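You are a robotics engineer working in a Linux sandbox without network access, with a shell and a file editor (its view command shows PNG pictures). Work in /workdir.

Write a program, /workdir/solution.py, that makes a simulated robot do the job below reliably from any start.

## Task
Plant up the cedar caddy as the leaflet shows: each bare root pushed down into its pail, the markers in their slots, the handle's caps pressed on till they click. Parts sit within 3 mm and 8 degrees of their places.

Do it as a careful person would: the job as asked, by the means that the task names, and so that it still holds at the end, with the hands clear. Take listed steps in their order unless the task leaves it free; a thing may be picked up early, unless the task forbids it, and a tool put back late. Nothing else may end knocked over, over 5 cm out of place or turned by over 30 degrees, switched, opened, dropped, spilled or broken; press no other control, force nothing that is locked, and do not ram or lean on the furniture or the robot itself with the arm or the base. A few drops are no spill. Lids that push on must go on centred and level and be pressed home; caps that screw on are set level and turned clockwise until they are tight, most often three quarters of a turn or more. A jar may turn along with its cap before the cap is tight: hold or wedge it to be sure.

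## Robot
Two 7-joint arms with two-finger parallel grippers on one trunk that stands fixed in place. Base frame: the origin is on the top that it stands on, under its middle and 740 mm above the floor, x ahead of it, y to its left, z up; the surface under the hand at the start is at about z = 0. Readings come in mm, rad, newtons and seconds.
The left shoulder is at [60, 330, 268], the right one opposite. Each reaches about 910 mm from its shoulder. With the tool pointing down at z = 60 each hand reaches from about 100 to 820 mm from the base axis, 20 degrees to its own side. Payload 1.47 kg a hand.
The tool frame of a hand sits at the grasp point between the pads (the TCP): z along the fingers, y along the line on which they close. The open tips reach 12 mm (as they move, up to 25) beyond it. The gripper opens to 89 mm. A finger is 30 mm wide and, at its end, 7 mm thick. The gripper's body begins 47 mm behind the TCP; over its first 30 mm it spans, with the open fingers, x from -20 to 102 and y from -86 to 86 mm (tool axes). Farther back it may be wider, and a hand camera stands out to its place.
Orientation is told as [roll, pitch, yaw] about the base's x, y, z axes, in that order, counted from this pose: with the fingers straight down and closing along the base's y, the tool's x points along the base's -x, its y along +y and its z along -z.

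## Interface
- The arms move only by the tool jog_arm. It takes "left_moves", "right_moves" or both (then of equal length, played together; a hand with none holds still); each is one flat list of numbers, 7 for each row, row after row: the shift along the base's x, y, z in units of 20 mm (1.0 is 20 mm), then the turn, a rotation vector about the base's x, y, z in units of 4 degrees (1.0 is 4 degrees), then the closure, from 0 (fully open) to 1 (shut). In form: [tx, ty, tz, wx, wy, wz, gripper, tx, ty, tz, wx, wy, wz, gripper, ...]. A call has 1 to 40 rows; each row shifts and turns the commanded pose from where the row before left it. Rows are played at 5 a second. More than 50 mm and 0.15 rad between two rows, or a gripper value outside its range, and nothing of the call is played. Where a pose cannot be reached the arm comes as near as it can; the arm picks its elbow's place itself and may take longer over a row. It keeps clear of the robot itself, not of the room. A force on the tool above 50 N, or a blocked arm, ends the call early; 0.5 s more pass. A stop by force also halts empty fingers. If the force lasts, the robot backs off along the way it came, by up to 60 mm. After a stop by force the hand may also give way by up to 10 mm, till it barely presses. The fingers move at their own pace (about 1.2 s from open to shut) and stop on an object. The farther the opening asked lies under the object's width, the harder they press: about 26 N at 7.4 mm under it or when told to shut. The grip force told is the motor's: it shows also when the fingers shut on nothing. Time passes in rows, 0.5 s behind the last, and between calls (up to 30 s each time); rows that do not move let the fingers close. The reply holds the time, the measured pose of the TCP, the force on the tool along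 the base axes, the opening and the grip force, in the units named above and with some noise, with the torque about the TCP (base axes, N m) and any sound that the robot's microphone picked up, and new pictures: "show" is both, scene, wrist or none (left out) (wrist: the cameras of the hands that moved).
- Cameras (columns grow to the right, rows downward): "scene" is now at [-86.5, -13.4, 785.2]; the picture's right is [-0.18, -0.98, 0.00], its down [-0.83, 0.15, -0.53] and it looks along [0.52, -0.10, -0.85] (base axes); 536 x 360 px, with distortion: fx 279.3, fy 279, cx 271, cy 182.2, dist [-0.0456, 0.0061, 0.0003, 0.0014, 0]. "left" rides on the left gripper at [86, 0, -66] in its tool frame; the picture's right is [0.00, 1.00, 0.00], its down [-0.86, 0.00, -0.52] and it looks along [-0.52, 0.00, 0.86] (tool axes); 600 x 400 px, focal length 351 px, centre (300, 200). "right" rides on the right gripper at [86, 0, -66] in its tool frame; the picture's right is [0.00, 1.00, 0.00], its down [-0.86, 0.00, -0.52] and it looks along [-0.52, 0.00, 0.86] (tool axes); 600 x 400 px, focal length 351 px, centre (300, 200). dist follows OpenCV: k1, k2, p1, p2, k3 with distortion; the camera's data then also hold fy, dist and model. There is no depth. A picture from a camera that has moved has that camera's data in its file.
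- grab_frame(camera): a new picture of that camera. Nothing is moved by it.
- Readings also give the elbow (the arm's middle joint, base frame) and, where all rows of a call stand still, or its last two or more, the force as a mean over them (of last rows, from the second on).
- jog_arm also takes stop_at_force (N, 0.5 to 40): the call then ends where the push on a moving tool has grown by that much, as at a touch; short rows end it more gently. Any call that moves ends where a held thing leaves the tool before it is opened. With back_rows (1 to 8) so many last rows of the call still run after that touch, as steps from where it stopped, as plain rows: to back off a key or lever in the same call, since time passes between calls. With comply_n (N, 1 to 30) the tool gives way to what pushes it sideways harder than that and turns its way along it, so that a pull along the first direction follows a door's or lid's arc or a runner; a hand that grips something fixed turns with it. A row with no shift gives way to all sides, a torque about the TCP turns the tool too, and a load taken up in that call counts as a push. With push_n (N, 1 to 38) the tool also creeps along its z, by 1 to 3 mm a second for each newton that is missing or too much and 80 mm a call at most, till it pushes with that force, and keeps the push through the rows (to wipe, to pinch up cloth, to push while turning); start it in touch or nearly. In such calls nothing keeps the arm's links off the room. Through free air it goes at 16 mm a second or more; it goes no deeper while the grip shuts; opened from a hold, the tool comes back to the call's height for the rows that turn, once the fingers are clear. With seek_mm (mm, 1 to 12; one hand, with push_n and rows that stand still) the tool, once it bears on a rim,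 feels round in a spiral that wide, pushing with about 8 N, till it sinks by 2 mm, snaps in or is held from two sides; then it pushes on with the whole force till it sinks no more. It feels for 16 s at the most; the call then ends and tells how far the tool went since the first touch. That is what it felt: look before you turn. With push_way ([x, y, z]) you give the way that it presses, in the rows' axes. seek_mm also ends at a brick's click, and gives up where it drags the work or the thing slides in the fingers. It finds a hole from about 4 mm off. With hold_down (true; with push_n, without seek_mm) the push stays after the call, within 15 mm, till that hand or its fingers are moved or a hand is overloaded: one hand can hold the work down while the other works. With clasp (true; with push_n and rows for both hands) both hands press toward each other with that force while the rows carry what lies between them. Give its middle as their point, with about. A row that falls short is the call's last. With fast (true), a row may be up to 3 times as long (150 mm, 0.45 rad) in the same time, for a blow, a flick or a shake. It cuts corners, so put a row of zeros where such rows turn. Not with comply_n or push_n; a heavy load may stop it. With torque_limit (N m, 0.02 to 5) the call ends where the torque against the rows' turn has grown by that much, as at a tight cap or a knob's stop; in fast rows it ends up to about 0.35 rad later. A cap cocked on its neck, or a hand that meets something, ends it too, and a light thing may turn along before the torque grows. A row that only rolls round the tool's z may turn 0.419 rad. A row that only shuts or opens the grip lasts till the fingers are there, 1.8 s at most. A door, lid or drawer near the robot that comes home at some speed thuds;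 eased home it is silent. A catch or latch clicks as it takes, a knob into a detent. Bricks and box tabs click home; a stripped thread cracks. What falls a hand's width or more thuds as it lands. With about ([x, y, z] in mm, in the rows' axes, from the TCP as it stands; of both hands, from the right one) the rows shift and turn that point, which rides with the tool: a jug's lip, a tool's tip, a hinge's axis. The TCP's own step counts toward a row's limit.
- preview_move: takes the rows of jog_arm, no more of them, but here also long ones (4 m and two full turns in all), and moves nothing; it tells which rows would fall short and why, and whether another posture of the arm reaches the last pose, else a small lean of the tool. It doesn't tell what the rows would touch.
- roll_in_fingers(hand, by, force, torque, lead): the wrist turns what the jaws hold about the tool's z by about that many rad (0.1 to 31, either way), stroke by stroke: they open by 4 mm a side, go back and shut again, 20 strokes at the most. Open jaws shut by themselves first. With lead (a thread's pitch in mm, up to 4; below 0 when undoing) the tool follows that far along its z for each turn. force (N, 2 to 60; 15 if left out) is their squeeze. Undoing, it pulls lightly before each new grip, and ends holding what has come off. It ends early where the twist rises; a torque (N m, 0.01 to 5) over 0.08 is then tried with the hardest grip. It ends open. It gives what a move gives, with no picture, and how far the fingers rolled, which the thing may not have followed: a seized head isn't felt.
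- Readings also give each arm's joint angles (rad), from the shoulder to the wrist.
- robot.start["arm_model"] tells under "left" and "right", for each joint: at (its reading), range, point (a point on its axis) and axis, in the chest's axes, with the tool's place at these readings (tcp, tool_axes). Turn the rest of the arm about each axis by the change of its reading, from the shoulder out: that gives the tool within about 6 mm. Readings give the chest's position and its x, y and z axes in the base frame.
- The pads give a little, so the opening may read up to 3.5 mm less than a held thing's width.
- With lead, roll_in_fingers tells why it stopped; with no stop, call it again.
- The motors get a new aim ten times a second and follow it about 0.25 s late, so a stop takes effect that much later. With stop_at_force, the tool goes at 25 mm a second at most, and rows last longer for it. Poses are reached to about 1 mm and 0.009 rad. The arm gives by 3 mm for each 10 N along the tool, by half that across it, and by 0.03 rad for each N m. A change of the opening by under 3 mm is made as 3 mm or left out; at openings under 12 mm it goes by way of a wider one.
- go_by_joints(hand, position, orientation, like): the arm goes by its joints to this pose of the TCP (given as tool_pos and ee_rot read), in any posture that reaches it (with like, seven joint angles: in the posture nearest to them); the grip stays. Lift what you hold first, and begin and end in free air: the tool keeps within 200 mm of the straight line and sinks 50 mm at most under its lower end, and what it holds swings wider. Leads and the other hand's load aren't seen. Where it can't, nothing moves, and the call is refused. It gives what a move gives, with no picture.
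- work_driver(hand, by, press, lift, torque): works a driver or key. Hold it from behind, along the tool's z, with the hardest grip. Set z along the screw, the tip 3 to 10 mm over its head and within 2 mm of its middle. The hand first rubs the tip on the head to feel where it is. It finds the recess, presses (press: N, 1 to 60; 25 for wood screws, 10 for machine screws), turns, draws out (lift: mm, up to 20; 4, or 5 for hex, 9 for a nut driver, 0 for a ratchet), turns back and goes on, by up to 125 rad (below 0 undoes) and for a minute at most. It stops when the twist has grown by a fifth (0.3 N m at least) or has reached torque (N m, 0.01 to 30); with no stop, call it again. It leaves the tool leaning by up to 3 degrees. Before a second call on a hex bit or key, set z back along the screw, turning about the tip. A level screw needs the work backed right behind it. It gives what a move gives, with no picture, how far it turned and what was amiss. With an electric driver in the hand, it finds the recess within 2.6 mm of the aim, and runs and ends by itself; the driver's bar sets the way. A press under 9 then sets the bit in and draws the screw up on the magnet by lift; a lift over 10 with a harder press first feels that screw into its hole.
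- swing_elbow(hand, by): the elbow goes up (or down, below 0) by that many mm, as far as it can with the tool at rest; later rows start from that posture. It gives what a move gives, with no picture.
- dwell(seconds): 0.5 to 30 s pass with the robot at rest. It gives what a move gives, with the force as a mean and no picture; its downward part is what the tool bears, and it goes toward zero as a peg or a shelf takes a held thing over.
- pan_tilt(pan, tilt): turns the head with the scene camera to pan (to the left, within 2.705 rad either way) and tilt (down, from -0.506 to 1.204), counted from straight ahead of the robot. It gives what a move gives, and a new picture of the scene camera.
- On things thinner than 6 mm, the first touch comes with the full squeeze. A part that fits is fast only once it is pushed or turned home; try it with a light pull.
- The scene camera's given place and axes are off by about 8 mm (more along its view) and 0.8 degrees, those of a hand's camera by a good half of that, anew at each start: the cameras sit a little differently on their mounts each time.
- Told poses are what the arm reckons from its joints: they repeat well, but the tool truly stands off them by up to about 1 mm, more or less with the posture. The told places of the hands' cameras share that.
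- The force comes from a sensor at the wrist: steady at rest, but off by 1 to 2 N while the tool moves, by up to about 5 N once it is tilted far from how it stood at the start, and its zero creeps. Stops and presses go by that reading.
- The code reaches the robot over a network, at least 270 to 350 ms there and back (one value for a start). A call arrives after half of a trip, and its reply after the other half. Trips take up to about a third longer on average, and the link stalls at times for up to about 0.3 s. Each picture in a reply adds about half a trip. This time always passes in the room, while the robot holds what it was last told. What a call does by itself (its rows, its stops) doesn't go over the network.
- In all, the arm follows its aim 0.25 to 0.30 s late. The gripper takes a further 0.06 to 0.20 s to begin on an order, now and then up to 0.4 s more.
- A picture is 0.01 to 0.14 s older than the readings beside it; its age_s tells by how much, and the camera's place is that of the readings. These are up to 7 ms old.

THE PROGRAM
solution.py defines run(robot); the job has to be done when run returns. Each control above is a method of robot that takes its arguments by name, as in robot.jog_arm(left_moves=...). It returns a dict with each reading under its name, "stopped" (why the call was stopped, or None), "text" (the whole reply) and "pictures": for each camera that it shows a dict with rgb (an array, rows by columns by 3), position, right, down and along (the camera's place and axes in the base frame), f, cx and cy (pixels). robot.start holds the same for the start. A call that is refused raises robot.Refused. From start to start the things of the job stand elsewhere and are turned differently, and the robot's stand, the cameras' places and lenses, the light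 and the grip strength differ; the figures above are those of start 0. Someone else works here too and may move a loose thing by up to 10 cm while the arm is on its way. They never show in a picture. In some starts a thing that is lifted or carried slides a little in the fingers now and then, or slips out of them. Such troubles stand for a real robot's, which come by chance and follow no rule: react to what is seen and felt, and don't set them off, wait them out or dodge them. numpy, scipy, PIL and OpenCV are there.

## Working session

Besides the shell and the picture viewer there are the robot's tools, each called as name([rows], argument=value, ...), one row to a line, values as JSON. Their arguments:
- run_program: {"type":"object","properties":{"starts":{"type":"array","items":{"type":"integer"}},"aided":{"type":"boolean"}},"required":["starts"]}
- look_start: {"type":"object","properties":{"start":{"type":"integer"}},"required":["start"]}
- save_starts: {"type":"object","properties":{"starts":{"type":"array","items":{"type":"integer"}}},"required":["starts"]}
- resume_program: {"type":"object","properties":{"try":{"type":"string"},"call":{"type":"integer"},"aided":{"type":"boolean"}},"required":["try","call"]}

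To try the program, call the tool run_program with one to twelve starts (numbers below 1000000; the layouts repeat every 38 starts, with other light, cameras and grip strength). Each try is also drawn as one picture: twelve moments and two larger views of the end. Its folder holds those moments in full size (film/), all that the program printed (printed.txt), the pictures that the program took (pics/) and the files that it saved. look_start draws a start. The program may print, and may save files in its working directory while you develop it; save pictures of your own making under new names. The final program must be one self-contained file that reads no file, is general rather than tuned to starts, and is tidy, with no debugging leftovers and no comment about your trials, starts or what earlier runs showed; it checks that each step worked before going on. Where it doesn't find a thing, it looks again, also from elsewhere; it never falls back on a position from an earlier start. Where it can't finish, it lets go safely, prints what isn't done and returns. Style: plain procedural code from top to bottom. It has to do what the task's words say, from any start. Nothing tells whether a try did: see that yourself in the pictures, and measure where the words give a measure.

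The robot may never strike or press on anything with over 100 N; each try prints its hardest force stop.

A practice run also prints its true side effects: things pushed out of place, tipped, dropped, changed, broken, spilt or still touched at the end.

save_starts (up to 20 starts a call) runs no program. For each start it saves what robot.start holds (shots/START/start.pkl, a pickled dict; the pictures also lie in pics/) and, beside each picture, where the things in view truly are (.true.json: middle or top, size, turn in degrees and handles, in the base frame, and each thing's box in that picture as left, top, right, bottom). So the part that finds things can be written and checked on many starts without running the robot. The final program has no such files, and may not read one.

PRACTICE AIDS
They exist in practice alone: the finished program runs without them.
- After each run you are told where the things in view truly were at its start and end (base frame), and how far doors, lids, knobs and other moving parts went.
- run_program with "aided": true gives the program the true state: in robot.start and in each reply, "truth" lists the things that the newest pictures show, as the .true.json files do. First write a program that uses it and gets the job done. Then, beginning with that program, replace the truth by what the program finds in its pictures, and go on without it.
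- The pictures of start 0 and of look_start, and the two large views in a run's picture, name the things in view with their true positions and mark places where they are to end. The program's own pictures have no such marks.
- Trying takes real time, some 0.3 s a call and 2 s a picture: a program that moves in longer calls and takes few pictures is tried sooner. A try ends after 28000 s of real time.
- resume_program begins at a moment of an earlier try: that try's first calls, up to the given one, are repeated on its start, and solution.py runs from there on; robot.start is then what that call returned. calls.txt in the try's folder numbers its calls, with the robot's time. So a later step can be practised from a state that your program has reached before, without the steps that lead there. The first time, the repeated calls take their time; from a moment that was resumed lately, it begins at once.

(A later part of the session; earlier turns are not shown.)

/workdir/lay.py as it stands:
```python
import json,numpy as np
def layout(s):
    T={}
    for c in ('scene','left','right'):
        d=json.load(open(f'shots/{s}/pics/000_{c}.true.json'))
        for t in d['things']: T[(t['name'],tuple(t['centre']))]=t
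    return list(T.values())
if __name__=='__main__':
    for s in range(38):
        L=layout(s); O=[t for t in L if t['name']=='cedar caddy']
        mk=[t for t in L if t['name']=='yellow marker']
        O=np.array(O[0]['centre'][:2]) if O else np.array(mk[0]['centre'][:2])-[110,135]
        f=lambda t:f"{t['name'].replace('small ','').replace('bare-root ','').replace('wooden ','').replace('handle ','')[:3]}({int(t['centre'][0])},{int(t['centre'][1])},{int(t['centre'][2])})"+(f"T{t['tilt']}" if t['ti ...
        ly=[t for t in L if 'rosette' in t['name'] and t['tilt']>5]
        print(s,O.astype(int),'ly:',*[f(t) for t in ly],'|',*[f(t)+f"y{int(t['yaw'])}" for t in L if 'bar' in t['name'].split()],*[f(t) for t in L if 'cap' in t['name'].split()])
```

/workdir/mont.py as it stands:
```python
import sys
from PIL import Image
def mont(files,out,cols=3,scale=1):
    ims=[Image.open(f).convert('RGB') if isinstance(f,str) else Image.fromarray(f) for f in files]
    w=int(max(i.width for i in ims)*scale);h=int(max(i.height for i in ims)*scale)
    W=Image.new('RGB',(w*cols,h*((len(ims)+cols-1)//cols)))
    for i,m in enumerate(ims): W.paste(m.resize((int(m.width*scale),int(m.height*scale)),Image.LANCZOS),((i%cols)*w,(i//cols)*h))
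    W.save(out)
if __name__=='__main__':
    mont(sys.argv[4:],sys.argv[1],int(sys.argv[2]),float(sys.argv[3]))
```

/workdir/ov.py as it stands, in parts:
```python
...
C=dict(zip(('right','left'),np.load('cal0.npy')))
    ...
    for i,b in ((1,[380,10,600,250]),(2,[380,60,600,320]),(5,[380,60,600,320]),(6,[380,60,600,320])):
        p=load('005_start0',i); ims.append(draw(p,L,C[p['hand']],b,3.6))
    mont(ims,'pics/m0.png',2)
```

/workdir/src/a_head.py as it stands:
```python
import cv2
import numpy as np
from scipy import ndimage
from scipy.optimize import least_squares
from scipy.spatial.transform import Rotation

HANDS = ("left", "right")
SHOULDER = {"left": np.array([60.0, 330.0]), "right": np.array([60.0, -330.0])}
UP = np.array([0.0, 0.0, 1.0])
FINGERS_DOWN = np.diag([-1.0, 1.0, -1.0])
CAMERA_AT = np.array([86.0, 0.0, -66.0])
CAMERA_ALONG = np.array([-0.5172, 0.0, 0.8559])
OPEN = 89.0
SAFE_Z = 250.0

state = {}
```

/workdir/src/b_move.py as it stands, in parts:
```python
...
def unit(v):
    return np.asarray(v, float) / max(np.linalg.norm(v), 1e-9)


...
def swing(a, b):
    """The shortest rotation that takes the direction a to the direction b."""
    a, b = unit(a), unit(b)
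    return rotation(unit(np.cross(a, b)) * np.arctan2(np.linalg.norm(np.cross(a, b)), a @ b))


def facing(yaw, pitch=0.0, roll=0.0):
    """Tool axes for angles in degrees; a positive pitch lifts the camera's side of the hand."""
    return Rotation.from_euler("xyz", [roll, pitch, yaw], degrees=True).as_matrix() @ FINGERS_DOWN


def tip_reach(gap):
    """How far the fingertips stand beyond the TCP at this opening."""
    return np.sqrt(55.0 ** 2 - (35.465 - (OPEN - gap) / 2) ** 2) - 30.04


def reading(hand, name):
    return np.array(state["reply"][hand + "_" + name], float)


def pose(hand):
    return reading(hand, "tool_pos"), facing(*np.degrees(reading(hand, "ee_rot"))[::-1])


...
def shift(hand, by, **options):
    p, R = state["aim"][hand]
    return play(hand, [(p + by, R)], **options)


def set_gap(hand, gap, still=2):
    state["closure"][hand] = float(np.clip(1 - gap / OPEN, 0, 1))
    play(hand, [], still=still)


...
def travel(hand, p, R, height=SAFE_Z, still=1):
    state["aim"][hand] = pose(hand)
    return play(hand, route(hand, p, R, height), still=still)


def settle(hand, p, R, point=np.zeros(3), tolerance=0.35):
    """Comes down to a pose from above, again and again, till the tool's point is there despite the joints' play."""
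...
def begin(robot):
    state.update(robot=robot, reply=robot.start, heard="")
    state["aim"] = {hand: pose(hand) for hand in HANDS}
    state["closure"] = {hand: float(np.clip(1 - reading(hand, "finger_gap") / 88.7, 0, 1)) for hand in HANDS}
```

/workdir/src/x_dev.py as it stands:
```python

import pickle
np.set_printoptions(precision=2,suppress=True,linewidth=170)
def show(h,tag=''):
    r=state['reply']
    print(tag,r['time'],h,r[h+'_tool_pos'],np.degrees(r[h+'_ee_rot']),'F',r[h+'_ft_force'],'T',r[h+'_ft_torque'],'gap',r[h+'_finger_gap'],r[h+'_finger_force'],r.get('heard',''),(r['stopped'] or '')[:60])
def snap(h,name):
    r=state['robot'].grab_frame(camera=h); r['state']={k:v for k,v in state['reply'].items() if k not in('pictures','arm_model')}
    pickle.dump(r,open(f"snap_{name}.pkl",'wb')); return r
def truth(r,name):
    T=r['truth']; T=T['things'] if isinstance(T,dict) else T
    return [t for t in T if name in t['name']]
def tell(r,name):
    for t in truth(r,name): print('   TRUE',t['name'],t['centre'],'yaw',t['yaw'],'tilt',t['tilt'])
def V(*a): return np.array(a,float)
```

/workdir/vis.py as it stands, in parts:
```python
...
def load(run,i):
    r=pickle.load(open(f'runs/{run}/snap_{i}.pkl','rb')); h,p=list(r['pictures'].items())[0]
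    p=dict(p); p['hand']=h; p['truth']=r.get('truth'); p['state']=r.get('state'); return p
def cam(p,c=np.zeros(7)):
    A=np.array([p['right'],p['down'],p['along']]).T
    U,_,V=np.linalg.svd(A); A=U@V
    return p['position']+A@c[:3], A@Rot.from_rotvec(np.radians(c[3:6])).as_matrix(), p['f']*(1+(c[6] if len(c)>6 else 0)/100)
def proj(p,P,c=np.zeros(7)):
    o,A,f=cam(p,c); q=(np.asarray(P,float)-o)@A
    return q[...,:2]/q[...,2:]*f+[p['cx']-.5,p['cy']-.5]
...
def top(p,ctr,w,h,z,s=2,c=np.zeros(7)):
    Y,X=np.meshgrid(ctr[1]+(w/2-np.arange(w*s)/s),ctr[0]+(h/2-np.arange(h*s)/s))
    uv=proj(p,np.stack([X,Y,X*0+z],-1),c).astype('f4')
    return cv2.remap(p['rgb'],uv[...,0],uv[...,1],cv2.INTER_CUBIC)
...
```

resume_program(try="runs/006_start0", call=84, aided=true)

```text
start 0: the program ran to its end; ended at 210 s after 21 calls; force stops 0; side effects: none; picture: runs/016_start0/film.png
truly, at the start (base frame, mm): small green pail middle [427.0, 229.0, 33.0], turned -164.0 degrees; green marker middle [475.0, 185.0, 40.0], turned -90.0 degrees; small yellow pail middle [300.0, 130.0, 33.0], turned -90.0 degrees; yellow marker middle [475.0, 45.0, 40.0], turned -90.0 degrees; small white pail middle [378.0, 110.0, 33.0], turned -176.0 degrees; white marker middle [475.0, 255.0, 40.0], turned -90.0 degrees; small blue pail middle [325.0, 302.0, 33.0], turned -90.0 degrees; blue marker middle [475.0, 115.0, 40.0], turned -90.0 degrees; handle bar middle [250.0, -90.0, 25.0], turned -90.0 degrees; bare-root pale rosette middle [500.0, -263.0, 31.0], turned 176.0 degrees; bare-root blue rosette middle [371.0, -476.0, 31.0], turned -4.0 degrees; bare-root red rosette middle [512.0, -377.0, 17.0], turned -73.0 degrees; bare-root pink rosette middle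 [463.0, -475.0, 31.0], turned -54.0 degrees; wooden cap middle [259.0, -438.0, 19.0], turned 99.0 degrees; wooden cap middle [207.0, -120.0, 19.0], turned -87.0 degrees; cedar caddy middle [365.0, -90.0, 84.0], turned -90.0 degrees
truly, at the end (base frame, mm): small green pail middle [374.0, 12.0, 41.0], turned 107.0 degrees; green marker middle [475.0, 185.0, 40.0], turned -90.0 degrees; small yellow pail middle [374.0, -56.0, 41.0], turned 90.0 degrees; yellow marker middle [475.0, 45.0, 40.0], turned -90.0 degrees; small white pail middle [377.0, -128.0, 55.0], turned -173.0 degrees; small blue pail middle [375.0, -191.0, 41.0], turned -90.0 degrees; blue marker middle [475.0, 115.0, 40.0], turned -90.0 degrees; handle bar middle [250.0, -90.0, 25.0], turned -90.0 degrees; bare-root pale rosette middle [499.0, -263.0, 31.0], turned 176.0 degrees; bare-root blue rosette middle [370.0, -476.0, 31.0], turned -4.0 degrees; bare-root red rosette middle [514.0, -379.0, 16.0], turned -86.0 degrees; bare-root pink rosette middle [462.0, -475.0, 31.0], turned -54.0 degrees; wooden cap middle [258.0, -438.0, 19.0], turned 99.0 degrees; wooden cap middle [207.0, -120.0, 19.0], turned -87.0 degrees; cedar caddy middle [365.0, -90.0, 84.0], turned -90.0 degrees; planting board middle [365.0, -90.0, 18.0], turned -90.0 degrees
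   TRUE bare-root red rosette [512.0, -377.0, 17.0] yaw -73.0 tilt 69
[ 0.01  0.23 -0.29]
 189.0 right [493.4, -392.4, 38.9] [  -0.29   37.24 -140.89] F [8.7, 3.2, 15.8] T [0.35, 0.51, -0.22] gap 60.5 0.2  
   TRUE bare-root red rosette [511.0, -378.0, 17.0] yaw -73.0 tilt 69
44 191.4 right [491.1, -392.7, 36.1] [   0.     37.13 -140.6 ] F [4.2, 1.7, 10.4] T [0.16, 0.3, -0.08] gap 44.3 0.2  
40 193.1 right [490.1, -391.8, 36.3] [  -0.17   37.07 -140.49] F [2.8, 2.8, 12.4] T [0.2, 0.25, -0.06] gap 41.2 0.8  
36 195.2 right [489.7, -392.5, 36.7] [   0.57   37.53 -139.97] F [-1.6, 0.4, 13.6] T [0.25, -0.08, 0.08] gap 38.4 6.2  
   TRUE bare-root red rosette [511.0, -377.0, 17.0] yaw -75.0 tilt 67
 196.9 right [487.9, -393.2, 61.7] [   0.4    37.01 -140.37] F [0.0, -0.2, 0.0] T [0.03, 0.01, 0.02] gap 35.3 0.0  stopped in row 3 (right hand): the held thing left the tool;
   TRUE bare-root red rosette [513.0, -379.0, 16.0] yaw -84.0 tilt 68
[22.58  2.12 49.77] [0.54 0.   0.84]
 203.6 right [366.9, -57.9, 174.3] [ -0.11 -32.89   0.  ] F [0.1, 0.0, 0.2] T [0.0, 0.03, 0.01] gap 35.3 0.1  
   TRUE bare-root red rosette [514.0, -379.0, 16.0] yaw -86.0 tilt 67
 209.4 left [374.2, 180.1, 110.4] [  0.   -15.01 -90.01] F [0.2, -0.2, -0.2] T [0.02, 0.02, 0.0] gap 66.0 0.1
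```

```bash
cd /workdir; python - <<'E'
from ov import *
O=np.array([365,-90,0.])
V=[load('005_start0',i) for i in range(1,20)]
for k,p in enumerate(V): print(k+1,p['hand'],p['position'],np.array(p['along']))
def grid(p,ctr,w,h,z,s=3):
    im=top(p,ctr,w,h,z,s,C[p['hand']]).copy()
    for x in range(-400,400,20):
        r=int((ctr[0]+h/2-(O[0]+x))*s)
        if 0<=r<im.shape[0]: cv2.line(im,(0,r),(im.shape[1],r),(0,255,255),1) if x%40==0 else None; cv2.putText(im,str(x),(0,r),0,.4,(255,255,0))
    for y in range(-500,500,20):
        c=int((ctr[1]+w/2-(O[1]+y))*s)
        if 0<=c<im.shape[1] and y%40==0: cv2.line(im,(c,0),(c,im.shape[0]),(0,255,255),1); cv2.putText(im,str(y),(c,10),0,.4,(255,255,0))
    return im
def best(P):
    return max(V,key=lambda p:-np.linalg.norm(proj(p,P)-[300,170])/200-np.linalg.norm(p['position'][:2]-P[:2])/100)
ims=[]
for c,z in (([10,-270],36),([110,240],22),([-115,0],18),([0,160],14)):
    P=O+[*c,z]; ims.append(grid(best(P),P,280,200,z,2.5))
mont(ims,'pics/m0.png',2)
E
```

```text
1 right [327.8 -89.1 344.9] [ 0.19 -0.01 -0.98]
2 right [170.5 -90.3 317.2] [ 0.59  0.   -0.81]
3 right [309.9 -12.8 339.3] [ 0.18 -0.31 -0.93]
4 right [365.5 -25.9 374.8] [ 0.   -0.19 -0.98]
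5 right [378.5 -88.8 348.9] [-0.1  -0.   -0.99]
6 right [512.5 -89.4 346.4] [-0.44  0.   -0.9 ]
7 right [ 365.  -154.5  374.6] [-0.    0.19 -0.98]
8 right [ 400.3 -457.7  325.4] [-0.    0.19 -0.98]
9 right [ 459.  -400.   325.2] [-0.2  -0.   -0.98]
10 right [ 289.5 -150.   314.8] [-0.2   0.   -0.98]
11 right [ 386.8 -148.7  278.1] [-0.51 -0.   -0.86]
12 right [ 272.1 -150.   303.2] [-0.52 -0.   -0.86]
13 left [325.  -90.6 343.9] [ 0.2  -0.   -0.98]
14 left [ 365.  -154.   374.6] [ 0.    0.19 -0.98]
15 left [376.5 -87.8 347.8] [-0.1  -0.   -0.99]
16 left [364.3 -26.  374.4] [ 0.   -0.2  -0.98]
17 left [401.5 258.6 323.7] [-0.01 -0.2  -0.98]
18 left [459.5 199.6 325.4] [-0.19 -0.   -0.98]
19 left [400.  142.3 323.7] [-0.    0.19 -0.98]
```

View /workdir/pics/m0.png

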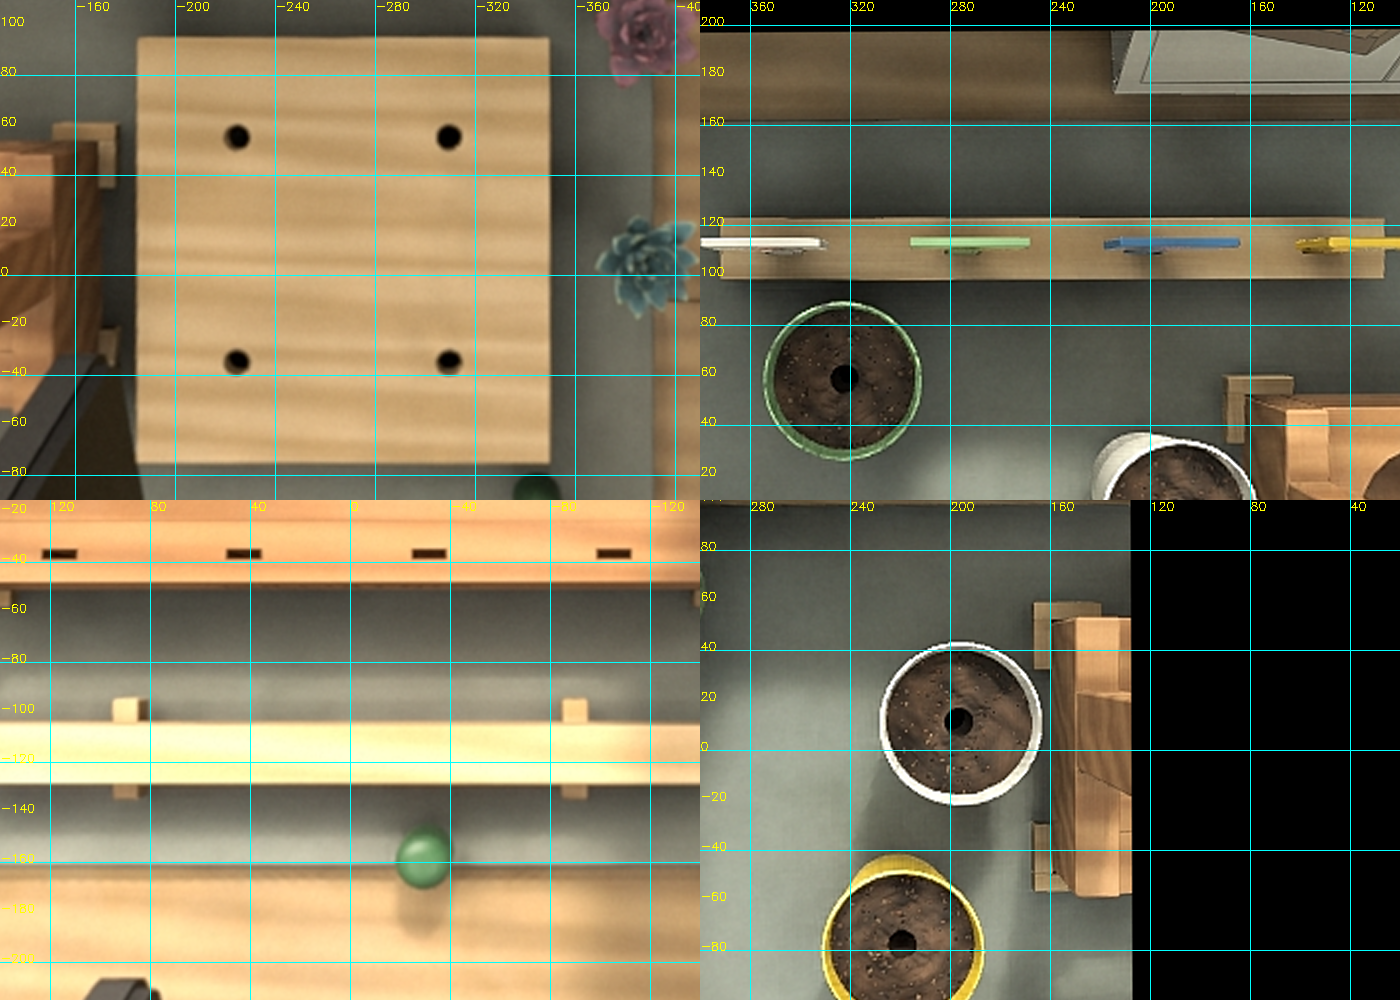

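```bash
cd /workdir
python - <<'E'
from vis import *
ims=[load('016_start0',n)['rgb'] for n in ('pre','at','grip','up')]
ims=[cv2.resize(i[130:380,150:450],None,fx=2,fy=2,interpolation=cv2.INTER_CUBIC) for i in ims]
mont(ims,'pics/m0.png',2,1)
import json
for t in json.load(open('shots/0/pics/000_scene.true.json'))['things']:
    if 'ros' in t['name'] or 'cap' in t['name']: print(t['name'],t['size'],t['foot_top_z'])
from lay import layout
for s in (1,3,12,19,25,35):
    for t in layout(s):
        if 'ros' in t['name'] and t['tilt']>5: print(s,t['name'],t['centre'],t['size'],t['foot_top_z'],t['tilt'])
E
```

```text
bare-root pale rosette [38.0, 43.0, 45.0] [8.0, 53.0]
bare-root blue rosette [41.0, 39.0, 45.0] [8.0, 53.0]
bare-root red rosette [43.0, 35.0, 46.0] [-18.0, 51.0]
bare-root pink rosette [40.0, 42.0, 45.0] [8.0, 53.0]
wooden cap [22.0, 22.0, 22.0] [8.0, 31.0]
wooden cap [22.0, 22.0, 22.0] [8.0, 31.0]
1 bare-root red rosette [316.0, -527.0, 11.0] [43.0, 35.0, 46.0] [-14.0, 36.0] 72
3 bare-root red rosette [433.0, -473.0, 17.0] [43.0, 35.0, 46.0] [-18.0, 51.0] 69
12 bare-root pink rosette [486.0, -318.0, 19.0] [40.0, 42.0, 45.0] [-14.0, 51.0] 69
19 bare-root red rosette [472.0, -525.0, 9.0] [43.0, 35.0, 46.0] [-26.0, 43.0] 69
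25 bare-root red rosette [493.0, -529.0, 17.0] [43.0, 35.0, 46.0] [-18.0, 51.0] 69
25 bare-root pink rosette [554.0, -459.0, 11.0] [40.0, 42.0, 45.0] [-22.0, 43.0] 69
35 bare-root blue rosette [404.0, -448.0, 17.0] [41.0, 39.0, 45.0] [-17.0, 52.0] 68
35 bare-root red rosette [509.0, -229.0, 17.0] [43.0, 35.0, 46.0] [-18.0, 51.0] 69
```

View /workdir/pics/m0.png

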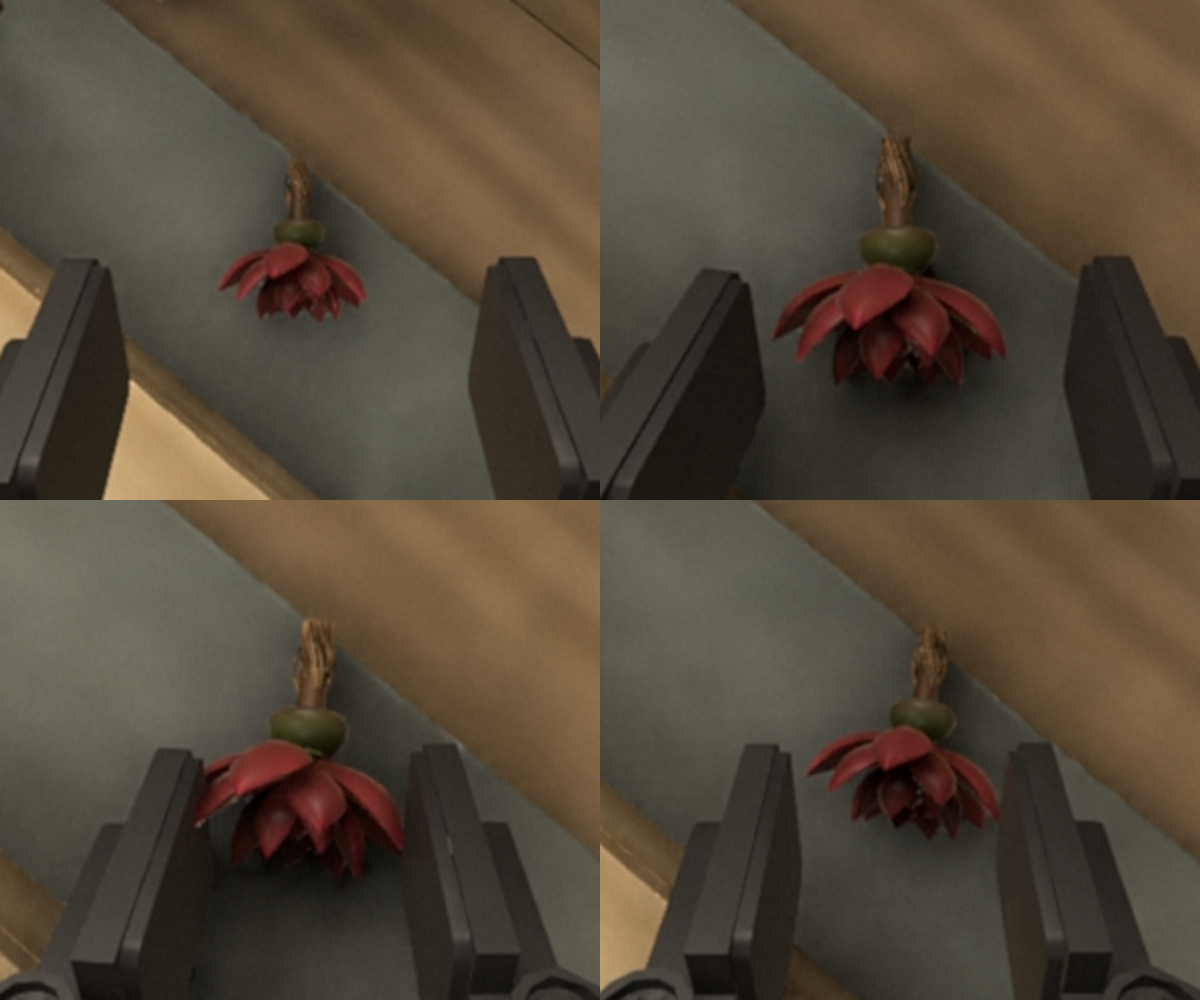

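```bash
cd /workdir
cat src/a_head.py src/b_move.py src/x_dev.py > solution.py; cat >> solution.py <<'E'
def run(robot):
    begin(robot); h='right'
    travel('left',V(230,560,330),facing(150))
    T=V(528.3,-363.5,11); d=unit(V(.772*.934,.635*.934,-.358)); W=T-38.5*d
    R=facing(219.4,25); corner=W-V(.772,.635,0)*7; corner[2]=10.5
    p=corner-R@V(-16,0,tip_reach(38))
    travel(h,p+UP*70,R); set_gap(h,49); print(settle(h,p,R)); show(h); tell(snap(h,'at'),'red')
    for g in (42,39,36,33,30,27):
        set_gap(h,g,4); show(h,g)
        if reading(h,'finger_force')>2.6 and g<37: break
    tell(snap(h,'grip'),'red'); p0,R0=pose(h)
    shift(h,UP*60,step=15,still=1); show(h); tell(snap(h,'up'),'red')
    t=R0.T@(T-p0); d=R0.T@d; print(t,d)
    R=facing(0,-33); R=swing(R@d,-UP)@R
    travel(h,V(375,-56,100)-R@t,R); show(h); tell(snap(h,'over'),'red')
    travel('left',V(375,40,200),facing(90,0),still=2); show('left'); snap('left','side')
E
```

```text
(no output)
```

resume_program(try="runs/006_start0", call=84, aided=true)

```text
start 0: the program ran to its end; ended at 202 s after 16 calls; force stops 0; side effects: pc plant2 is still touched; picture: runs/017_start0/film.png
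truly, at the start (base frame, mm): small green pail middle [427.0, 229.0, 33.0], turned -164.0 degrees; green marker middle [475.0, 185.0, 40.0], turned -90.0 degrees; small yellow pail middle [300.0, 130.0, 33.0], turned -90.0 degrees; yellow marker middle [475.0, 45.0, 40.0], turned -90.0 degrees; small white pail middle [378.0, 110.0, 33.0], turned -176.0 degrees; white marker middle [475.0, 255.0, 40.0], turned -90.0 degrees; small blue pail middle [325.0, 302.0, 33.0], turned -90.0 degrees; blue marker middle [475.0, 115.0, 40.0], turned -90.0 degrees; handle bar middle [250.0, -90.0, 25.0], turned -90.0 degrees; bare-root pale rosette middle [500.0, -263.0, 31.0], turned 176.0 degrees; bare-root blue rosette middle [371.0, -476.0, 31.0], turned -4.0 degrees; bare-root red rosette middle [512.0, -377.0, 17.0], turned -73.0 degrees; bare-root pink rosette middle [463.0, -475.0, 31.0], turned -54.0 degrees; wooden cap middle [259.0, -438.0, 19.0], turned 99.0 degrees; wooden cap middle [207.0, -120.0, 19.0], turned -87.0 degrees; cedar caddy middle [365.0, -90.0, 84.0], turned -90.0 degrees
truly, at the end (base frame, mm): small green pail middle [374.0, 12.0, 41.0], turned 107.0 degrees; green marker middle [475.0, 185.0, 40.0], turned -90.0 degrees; small yellow pail middle [374.0, -56.0, 41.0], turned 90.0 degrees; yellow marker middle [475.0, 45.0, 40.0], turned -90.0 degrees; small white pail middle [377.0, -128.0, 55.0], turned -173.0 degrees; white marker middle [475.0, 255.0, 40.0], turned -90.0 degrees; small blue pail middle [375.0, -191.0, 41.0], turned -89.0 degrees; blue marker middle [475.0, 115.0, 40.0], turned -90.0 degrees; handle bar middle [250.0, -90.0, 25.0], turned -90.0 degrees; bare-root pale rosette middle [500.0, -263.0, 31.0], turned 176.0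 degrees; bare-root blue rosette middle [371.0, -476.0, 31.0], turned -4.0 degrees; bare-root red rosette middle [378.0, -54.0, 122.0], turned 41.0 degrees; wooden cap middle [259.0, -438.0, 19.0], turned 99.0 degrees; wooden cap middle [207.0, -120.0, 19.0], turned -87.0 degrees; cedar caddy middle [365.0, -90.0, 84.0], turned -90.0 degrees; planting board middle [365.0, -90.0, 18.0], turned -90.0 degrees
[ 0.08  0.27 -0.34]
 178.2 right [498.4, -388.3, 39.4] [  -0.17   24.87 -140.83] F [0.0, -0.1, -0.1] T [0.03, -0.01, 0.01] gap 48.7 0.1  
   TRUE bare-root red rosette [512.0, -377.0, 17.0] yaw -73.0 tilt 69
42 180.6 right [498.4, -388.3, 39.5] [  -0.17   24.87 -140.83] F [0.1, -0.1, -0.2] T [0.03, 0.02, 0.02] gap 41.9 0.1  
39 182.2 right [498.4, -388.3, 39.5] [  -0.17   24.87 -140.83] F [-0.2, 0.0, 0.0] T [0.01, -0.02, 0.0] gap 38.8 0.0  
36 183.9 right [498.3, -388.4, 39.7] [  -0.17   24.87 -140.83] F [-0.4, -0.2, 0.7] T [0.04, 0.0, 0.02] gap 36.9 0.7  
33 185.8 right [498.3, -388.4, 39.9] [  -0.17   24.87 -140.83] F [-0.5, 0.0, 0.9] T [0.02, 0.0, 0.01] gap 34.1 3.5  
   TRUE bare-root red rosette [514.0, -378.0, 17.0] yaw -72.0 tilt 69
 188.2 right [498.2, -388.0, 99.4] [  -0.17   24.87 -140.83] F [0.0, -0.1, -0.1] T [0.02, 0.0, 0.01] gap 34.1 3.0  
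   TRUE bare-root red rosette [514.0, -378.0, 76.0] yaw -72.0 tilt 69
[23.22 -0.23 42.62] [ 0.7  -0.    0.72]
 195.2 right [362.2, -56.1, 146.0] [  0.   -43.89   0.  ] F [-0.2, -0.1, 0.0] T [0.03, 0.0, 0.02] gap 34.1 2.7  
   TRUE bare-root red rosette [378.0, -54.0, 122.0] yaw 41.0 tilt 2
 200.9 left [374.9, 40.4, 200.4] [-0.06 -0.17 89.9 ] F [-0.1, 0.1, -0.4] T [-0.01, -0.02, 0.01] gap 66.0 0.1
```

```bash
cd /workdir; python - <<'E'
from vis import *
ims=[load('017_start0',n)['rgb'] for n in ('grip','up','over','side')]
mont(ims,'pics/m0.png',2,1)
E
grep -n grab runs/017_start0/calls.txt | tail -5
```

```text
89:89 178.5 s grab_frame
94:94 186.1 s grab_frame
96:96 188.5 s grab_frame
98:98 195.5 s grab_frame
100:100 201.2 s grab_frame
```

View /workdir/pics/m0.png

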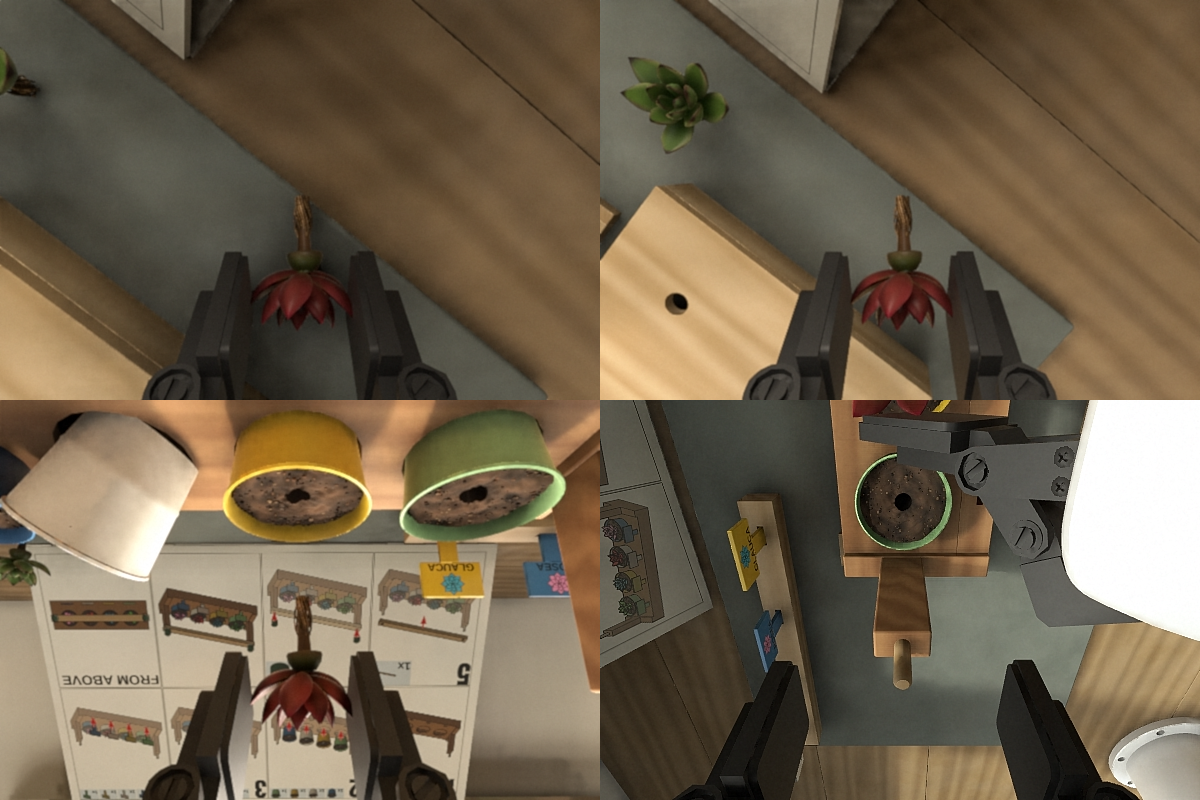

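```bash
cd /workdir
df -h . | tail -1; du -sh runs; ls runs/017_start0/pics; cat runs/017_start0/pics/*right.json | head -c 600; python -c "
import pickle;r=pickle.load(open('shots/0/start.pkl','rb'));print([k for k in r]);print({k:(v if k!='rgb' else v.shape) for k,v in r['pictures']['right'].items()})"
```

```text
/dev/vda        252G  1.7G   80G   3% /
234M	runs
115_right.json
115_right.png
121_right.json
121_right.png
123_right.json
123_right.png
126_right.json
126_right.png
128_left.json
128_left.png
{"position": [538.3, -356.1, 136.1], "right": [0.6352, -0.7723, -0.003], "down": [-0.7675, -0.6316, 0.109], "along": [-0.0861, -0.0671, -0.994], "f": 351.4, "cx": 300.0, "cy": 200.0, "age_s": 0.02}{"position": [538.3, -356.3, 136.6], "right": [0.6353, -0.7722, -0.0034], "down": [-0.7674, -0.6317, 0.1092], "along": [-0.0864, -0.0669, -0.994], "f": 351.4, "cx": 300.0, "cy": 200.0, "age_s": 0.021}{"position": [538.5, -356.0, 196.2], "right": [0.6351, -0.7725, -0.0031], "down": [-0.7676, -0.6315, 0.1094], "along": [-0.0864, -0.067, -0.994], "f": 351.4, "cx": 300.0, "cy": 200.0, "age_s": 0.037}{"po['stopped', 'text', 'time', 'left_tool_pos', 'left_ee_rot', 'left_ft_force', 'left_ft_torque', 'left_finger_gap', 'left_finger_force', 'left_joint angles', 'left_elbow', 'right_tool_pos', 'right_ee_rot', 'right_ft_force', 'right_ft_torque', 'right_finger_gap', 'right_finger_force', 'right_joint angles', 'right_elbow', 'chest position', 'chest axes', 'head pan, tilt', 'pictures', 'arm_model']
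{'position': array([ 301.1, -253. ,  364. ]), 'right': array([-0.0021,  1.    , -0.0021]), 'down': array([0.8561, 0.0029, 0.5167]), 'along': array([ 5.167e-01, -7.000e-04, -8.561e-01]), 'f': 351.4, 'cx': 300.0, 'cy': 200.0, 'age_s': 0.04, 'rgb': (400, 600, 3)}
```

```bash
cd /workdir; cat > src/x_collect.py <<'E'
LOG=[]
def shot(h,tag):
    r=state['robot'].grab_frame(camera=h); p=dict(r['pictures'][h]); T=r['truth']; T=T['things'] if isinstance(T,dict) else T
    p.update(hand=h,tag=tag,truth=T,tool=pose(h),gap=float(reading(h,'finger_gap'))); LOG.append(p)
    for t in T:
        if not any(t['name']==u['name'] and np.linalg.norm(np.subtract(t['centre'],u['centre']))<15 for u in ALL): ALL.append(t)
ALL=[]
def view_pose(h,target,wrist,pitch,height,along=0.,across=0.):
    out=target[:2]-SHOULDER[h]; yaw=np.degrees(np.arctan2(out[1],out[0]))+wrist
    R=facing(yaw,pitch); F=facing(yaw); H=height-target[2]
    return target+H*(UP+along*F[:,0]+across*F[:,1])-R@CAMERA_AT,R
def go(h,p,R,tag):
    ok=travel(h,p,R,height=200,still=2); e=np.linalg.norm(pose(h)[0]-p)
    if e>3 or not ok: print('SHORT',h,tag,p,round(e,1),state['reply']['stopped'])
    shot(h,tag)
def at(h,cam,yaw,pitch,tag):
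    R=facing(yaw,pitch); go(h,np.array(cam,float)-R@CAMERA_AT,R,tag)
PARK={'left':(V(230,600,330),facing(238)),'right':(V(230,-600,330),facing(122))}
def run(robot):
    begin(robot); t0=__import__('time').time()
    travel('left',*PARK['left']); set_gap('left',89,0); set_gap('right',89,0)
    at('right',(400,-60,480),200,25,'overview')
    O=V(*[t for t in ALL if t['name']=='cedar caddy'][0]['centre'][:2],0)
    for h in ('right','left'):
        for w,pi,H,al,ac in ((180,22,400,.15,0),(270,22,310,.15,0),(320,10,330,.35,.1),(90,22,310,.15,0),(40,10,330,.35,-.1)):
            go(h,*view_pose(h,O+UP*42,w,pi,H,al,ac),'calib')
        if h=='right':
            at(h,O+V(80,-330,390),180,25,'survey'); at(h,(400,-420,390),180,0,'survey'); at(h,(330,-100,390),210,10,'survey')
        else:
            at(h,O+V(80,290,390),180,25,'survey'); at(h,(400,-130,390),150,0,'survey'); at(h,(380,100,390),160,5,'survey')
        for t in list(ALL):
            P=V(*t['centre']); n=t['name']; r=np.linalg.norm(P[:2]-SHOULDER['right'])
            if 'rosette' in n: k='right'
            elif 'pail' in n: k='left'
            elif n=='wooden cap' or n=='handle bar': k='right' if r>300 else 'left'
            else: continue
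            if k!=h: continue
            for al,ac in ((.05,.42),(.05,-.42),(.4,0)):
                go(h,*view_pose(h,P,180,18,305,al,ac),('close',n,t['centre']))
        if h=='left':
            for y in (135,275):
                go(h,*view_pose(h,O+V(110,y,60),180+0,18,300,-.2,0),('marker',y))
        travel(h,*PARK[h])
    pickle.dump(dict(pics=LOG,things=ALL),open('log.pkl','wb')); print(len(LOG),'pics',round(__import__('time').time()-t0))
    print([(t['centre'],t['tilt']) for t in ALL if t['name']=='wooden cap'])
E
cat src/a_head.py src/b_move.py src/x_dev.py src/x_collect.py > solution.py
```

```text
(no output)
```

run_program(starts=[2,8,32], aided=true)

```text
start 2: the program ran to its end; ended at 209 s after 107 calls; force stops 0; side effects: none; picture: runs/018_start2/film.png
truly, at the start (base frame, mm): small green pail middle [319.0, 321.0, 31.0], turned -121.0 degrees; green marker middle [475.0, 185.0, 40.0], turned -90.0 degrees; small yellow pail middle [300.0, 130.0, 33.0], turned -90.0 degrees; yellow marker middle [475.0, 45.0, 40.0], turned -90.0 degrees; small white pail middle [390.0, 130.0, 33.0], turned -90.0 degrees; white marker middle [475.0, 255.0, 40.0], turned -90.0 degrees; small blue pail middle [417.0, 264.0, 33.0], turned 3.0 degrees; blue marker middle [475.0, 115.0, 40.0], turned -90.0 degrees; handle bar middle [250.0, -90.0, 25.0], turned -90.0 degrees; bare-root pale rosette middle [486.0, -379.0, 31.0], turned 44.0 degrees; bare-root blue rosette middle [331.0, -398.0, 38.0], turned -90.0 degrees; bare-root red rosette middle [346.0, -489.0, 13.0], turned 139.0 degrees; bare-root pink rosette middle [481.0, -459.0, 31.0], turned 7.0 degrees; wooden cap middle [178.0, -46.0, 12.0], turned 110.0 degrees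; wooden cap middle [158.0, -139.0, 11.0], turned -10.0 degrees; cedar caddy middle [365.0, -90.0, 84.0], turned -90.0 degrees
truly, at the end (base frame, mm): small green pail middle [319.0, 321.0, 31.0], turned -121.0 degrees; green marker middle [475.0, 185.0, 40.0], turned -90.0 degrees; small yellow pail middle [300.0, 130.0, 33.0], turned -90.0 degrees; yellow marker middle [475.0, 45.0, 40.0], turned -90.0 degrees; small white pail middle [390.0, 130.0, 33.0], turned -90.0 degrees; white marker middle [475.0, 255.0, 40.0], turned -90.0 degrees; small blue pail middle [417.0, 264.0, 33.0], turned 3.0 degrees; blue marker middle [475.0, 115.0, 40.0], turned -90.0 degrees; handle bar middle [250.0, -90.0, 25.0], turned -90.0 degrees; bare-root pale rosette middle [486.0, -379.0, 31.0], turned 44.0 degrees; bare-root blue rosette middle [331.0, -398.0, 38.0], turned -90.0 degrees; bare-root red rosette middle [346.0, -489.0, 13.0], turned 139.0 degrees; bare-root pink rosette middle [481.0, -459.0, 31.0], turned 7.0 degrees; wooden cap middle [178.0, -46.0, 12.0], turned 110.0 degrees; wooden cap middle [158.0, -139.0, 11.0], turned -10.0 degrees; yellow t-shirt middle [232.0, -798.0, 2.0], its own corners (two of the hem, then the upper outer ends) [[-27.0, -980.0, 2.0], [-27.0, -616.0, 3.0], [359.0, -523.0, 3.0], [359.0, -1072.0, 3.0]], the middle of its top edge [456.0, -798.0, 2.0], 100% lying open
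SHORT left ('close', 'wooden cap', [158.0, -139.0, 11.0]) [  27.58 -118.55  215.65] 10.5 None
52 pics 185
[([178.0, -46.0, 12.0], 122), ([158.0, -139.0, 11.0], 0)]

start 8: the program ran to its end; ended at 217 s after 107 calls; force stops 0; side effects: none; picture: runs/018_start8/film.png
truly, at the start (base frame, mm): small green pail middle [529.0, 73.0, 33.0], turned 15.0 degrees; green marker middle [475.0, 85.0, 40.0], turned -90.0 degrees; small yellow pail middle [300.0, 30.0, 33.0], turned -90.0 degrees; yellow marker middle [475.0, -55.0, 40.0], turned -90.0 degrees; small white pail middle [390.0, 30.0, 33.0], turned -90.0 degrees; white marker middle [475.0, 155.0, 40.0], turned -90.0 degrees; small blue pail middle [343.0, 225.0, 30.0], turned -142.0 degrees; blue marker middle [475.0, 15.0, 40.0], turned -90.0 degrees; handle bar middle [178.0, -43.0, 7.0], turned -86.0 degrees; bare-root pale rosette middle [418.0, -414.0, 38.0], turned -90.0 degrees; bare-root blue rosette middle [486.0, -461.0, 31.0], turned 159.0 degrees; bare-root red rosette middle [469.0, -557.0, 17.0], turned -42.0 degrees; wooden cap middle [92.0, -245.0, 11.0], turned -76.0 degrees; wooden cap middle [275.0, -240.0, 19.0], turned -149.0 degrees; caddy leaflet middle [636.0, -190.0, 134.0], turned -90.0 degrees; cedar caddy middle [365.0, -190.0, 84.0], turned -90.0 degrees
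truly, at the end (base frame, mm): small green pail middle [529.0, 73.0, 33.0], turned 15.0 degrees; green marker middle [475.0, 85.0, 40.0], turned -90.0 degrees; small yellow pail middle [300.0, 30.0, 33.0], turned -90.0 degrees; yellow marker middle [475.0, -55.0, 40.0], turned -90.0 degrees; small white pail middle [390.0, 30.0, 33.0], turned -90.0 degrees; white marker middle [475.0, 155.0, 40.0], turned -90.0 degrees; small blue pail middle [343.0, 225.0, 30.0], turned -142.0 degrees; blue marker middle [475.0, 15.0, 40.0], turned -90.0 degrees; handle bar middle [178.0, -43.0, 7.0], turned -86.0 degrees; bare-root pale rosette middle [418.0, -414.0, 38.0], turned -90.0 degrees; bare-root blue rosette middle [486.0, -461.0, 31.0], turned 159.0 degrees; bare-root red rosette middle [469.0, -557.0, 17.0], turned -42.0 degrees; bare-root pink rosette middle [319.0, -583.0, 31.0], turned -135.0 degrees; wooden cap middle [92.0, -245.0, 11.0], turned -76.0 degrees; wooden cap middle [275.0, -240.0, 19.0], turned -149.0 degrees; yellow t-shirt middle [232.0, -898.0, 2.0], its own corners (two of the hem, then the upper outer ends) [[-27.0, -1080.0, 2.0], [-27.0, -716.0, 3.0], [359.0, -623.0, 3.0], [359.0, -1172.0, 3.0]], the middle of its top edge [456.0, -898.0, 2.0], 100% lying open
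SHORT left ('close', 'wooden cap', [92.0, -245.0, 11.0]) [ -33.88 -205.24  215.65] 190.0 None
SHORT left ('close', 'wooden cap', [92.0, -245.0, 11.0]) [  95.12 -301.12  215.65] 132.4 None
SHORT left ('close', 'wooden cap', [275.0, -240.0, 19.0]) [ 145.99 -238.33  215.65] 54.5 None
52 pics 187
[([92.0, -245.0, 11.0], 0), ([275.0, -240.0, 19.0], 0)]

start 32: the program ran to its end; ended at 209 s after 107 calls; force stops 0; side effects: none; picture: runs/018_start32/film.png
truly, at the start (base frame, mm): small green pail middle [406.0, 187.0, 33.0], turned 61.0 degrees; green marker middle [475.0, 85.0, 40.0], turned -90.0 degrees; small yellow pail middle [300.0, 30.0, 33.0], turned -90.0 degrees; yellow marker middle [475.0, -55.0, 40.0], turned -90.0 degrees; small white pail middle [390.0, 30.0, 33.0], turned -90.0 degrees; white marker middle [475.0, 155.0, 40.0], turned -90.0 degrees; small blue pail middle [526.0, 113.0, 33.0], turned -67.0 degrees; blue marker middle [475.0, 15.0, 40.0], turned -90.0 degrees; handle bar middle [208.0, -227.0, 19.0], turned -77.0 degrees; bare-root pale rosette middle [415.0, -573.0, 31.0], turned 66.0 degrees; bare-root blue rosette middle [330.0, -569.0, 31.0], turned -119.0 degrees; bare-root red rosette middle [527.0, -478.0, 13.0], turned -129.0 degrees; bare-root pink rosette middle [502.0, -266.0, 31.0], turned 19.0 degrees; cedar caddy middle [365.0, -190.0, 84.0], turned -90.0 degrees; planting board middle [365.0, -190.0, 18.0], turned -90.0 degrees; caddy leaflet middle [636.0, -190.0, 134.0], turned -90.0 degrees
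truly, at the end (base frame, mm): small green pail middle [406.0, 187.0, 33.0], turned 61.0 degrees; green marker middle [475.0, 85.0, 40.0], turned -90.0 degrees; small yellow pail middle [300.0, 30.0, 33.0], turned -90.0 degrees; yellow marker middle [475.0, -55.0, 40.0], turned -90.0 degrees; small white pail middle [390.0, 30.0, 33.0], turned -90.0 degrees; white marker middle [475.0, 155.0, 40.0], turned -90.0 degrees; small blue pail middle [526.0, 113.0, 33.0], turned -67.0 degrees; blue marker middle [475.0, 15.0, 40.0], turned -90.0 degrees; handle bar middle [208.0, -227.0, 19.0], turned -77.0 degrees; bare-root pale rosette middle [415.0, -573.0, 31.0], turned 66.0 degrees; bare-root blue rosette middle [330.0, -569.0, 31.0], turned -119.0 degrees; bare-root pink rosette middle [502.0, -266.0, 31.0], turned 19.0 degrees; wooden cap middle [260.0, -553.0, 19.0], turned 169.0 degrees; wooden cap middle [181.0, -497.0, 11.0], turned -86.0 degrees; yellow t-shirt middle [232.0, -898.0, 2.0], its own corners (two of the hem, then the upper outer ends) [[-28.0, -1080.0, 2.0], [-28.0, -716.0, 3.0], [359.0, -624.0, 3.0], [359.0, -1173.0, 3.0]], the middle of its top edge [456.0, -898.0, 2.0], 100% lying open
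SHORT left ('close', 'handle bar', [208.0, -227.0, 19.0]) [  79.81 -212.33  215.65] 162.2 None
SHORT left ('close', 'handle bar', [208.0, -227.0, 19.0]) [ 221.61 -278.23  215.65] 42.0 None
SHORT left ('close', 'wooden cap', [260.0, -553.0, 19.0]) [ 132.44 -533.6   215.65] 308.0 None
SHORT left ('close', 'wooden cap', [260.0, -553.0, 19.0]) [ 366.75 -480.53  215.65] 238.0 None
SHORT left ('close', 'wooden cap', [260.0, -553.0, 19.0]) [ 271.71 -604.69  215.65] 336.8 None
SHORT left ('close', 'wooden cap', [181.0, -497.0, 11.0]) [  52.06 -468.67  215.65] 287.6 None
SHORT left ('close', 'wooden cap', [181.0, -497.0, 11.0]) [ 296.42 -432.92  215.65] 169.1 None
SHORT left ('close', 'wooden cap', [181.0, -497.0, 11.0]) [ 189.14 -552.61  215.65] 292.7 None
52 pics 182
[([260.0, -553.0, 19.0], 0), ([181.0, -497.0, 11.0], 88)]
```

```bash
cd /workdir
cat > dat.py <<'E'
import pickle,glob,numpy as np,cv2
from mont import mont
np.set_printoptions(precision=2,suppress=True,linewidth=170)
def log(run): return pickle.load(open(f'runs/{run}/log.pkl','rb'))
E
python - <<'E'
from dat import *
L=log('018_start8')['pics']
mont([p['rgb'] for p in L if p['tag'] in('overview','survey')]+[p['rgb'] for p in L if p['tag']=='calib'][:5],'pics/m0.png',3,.8)
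E
```

```text
(no output)
```

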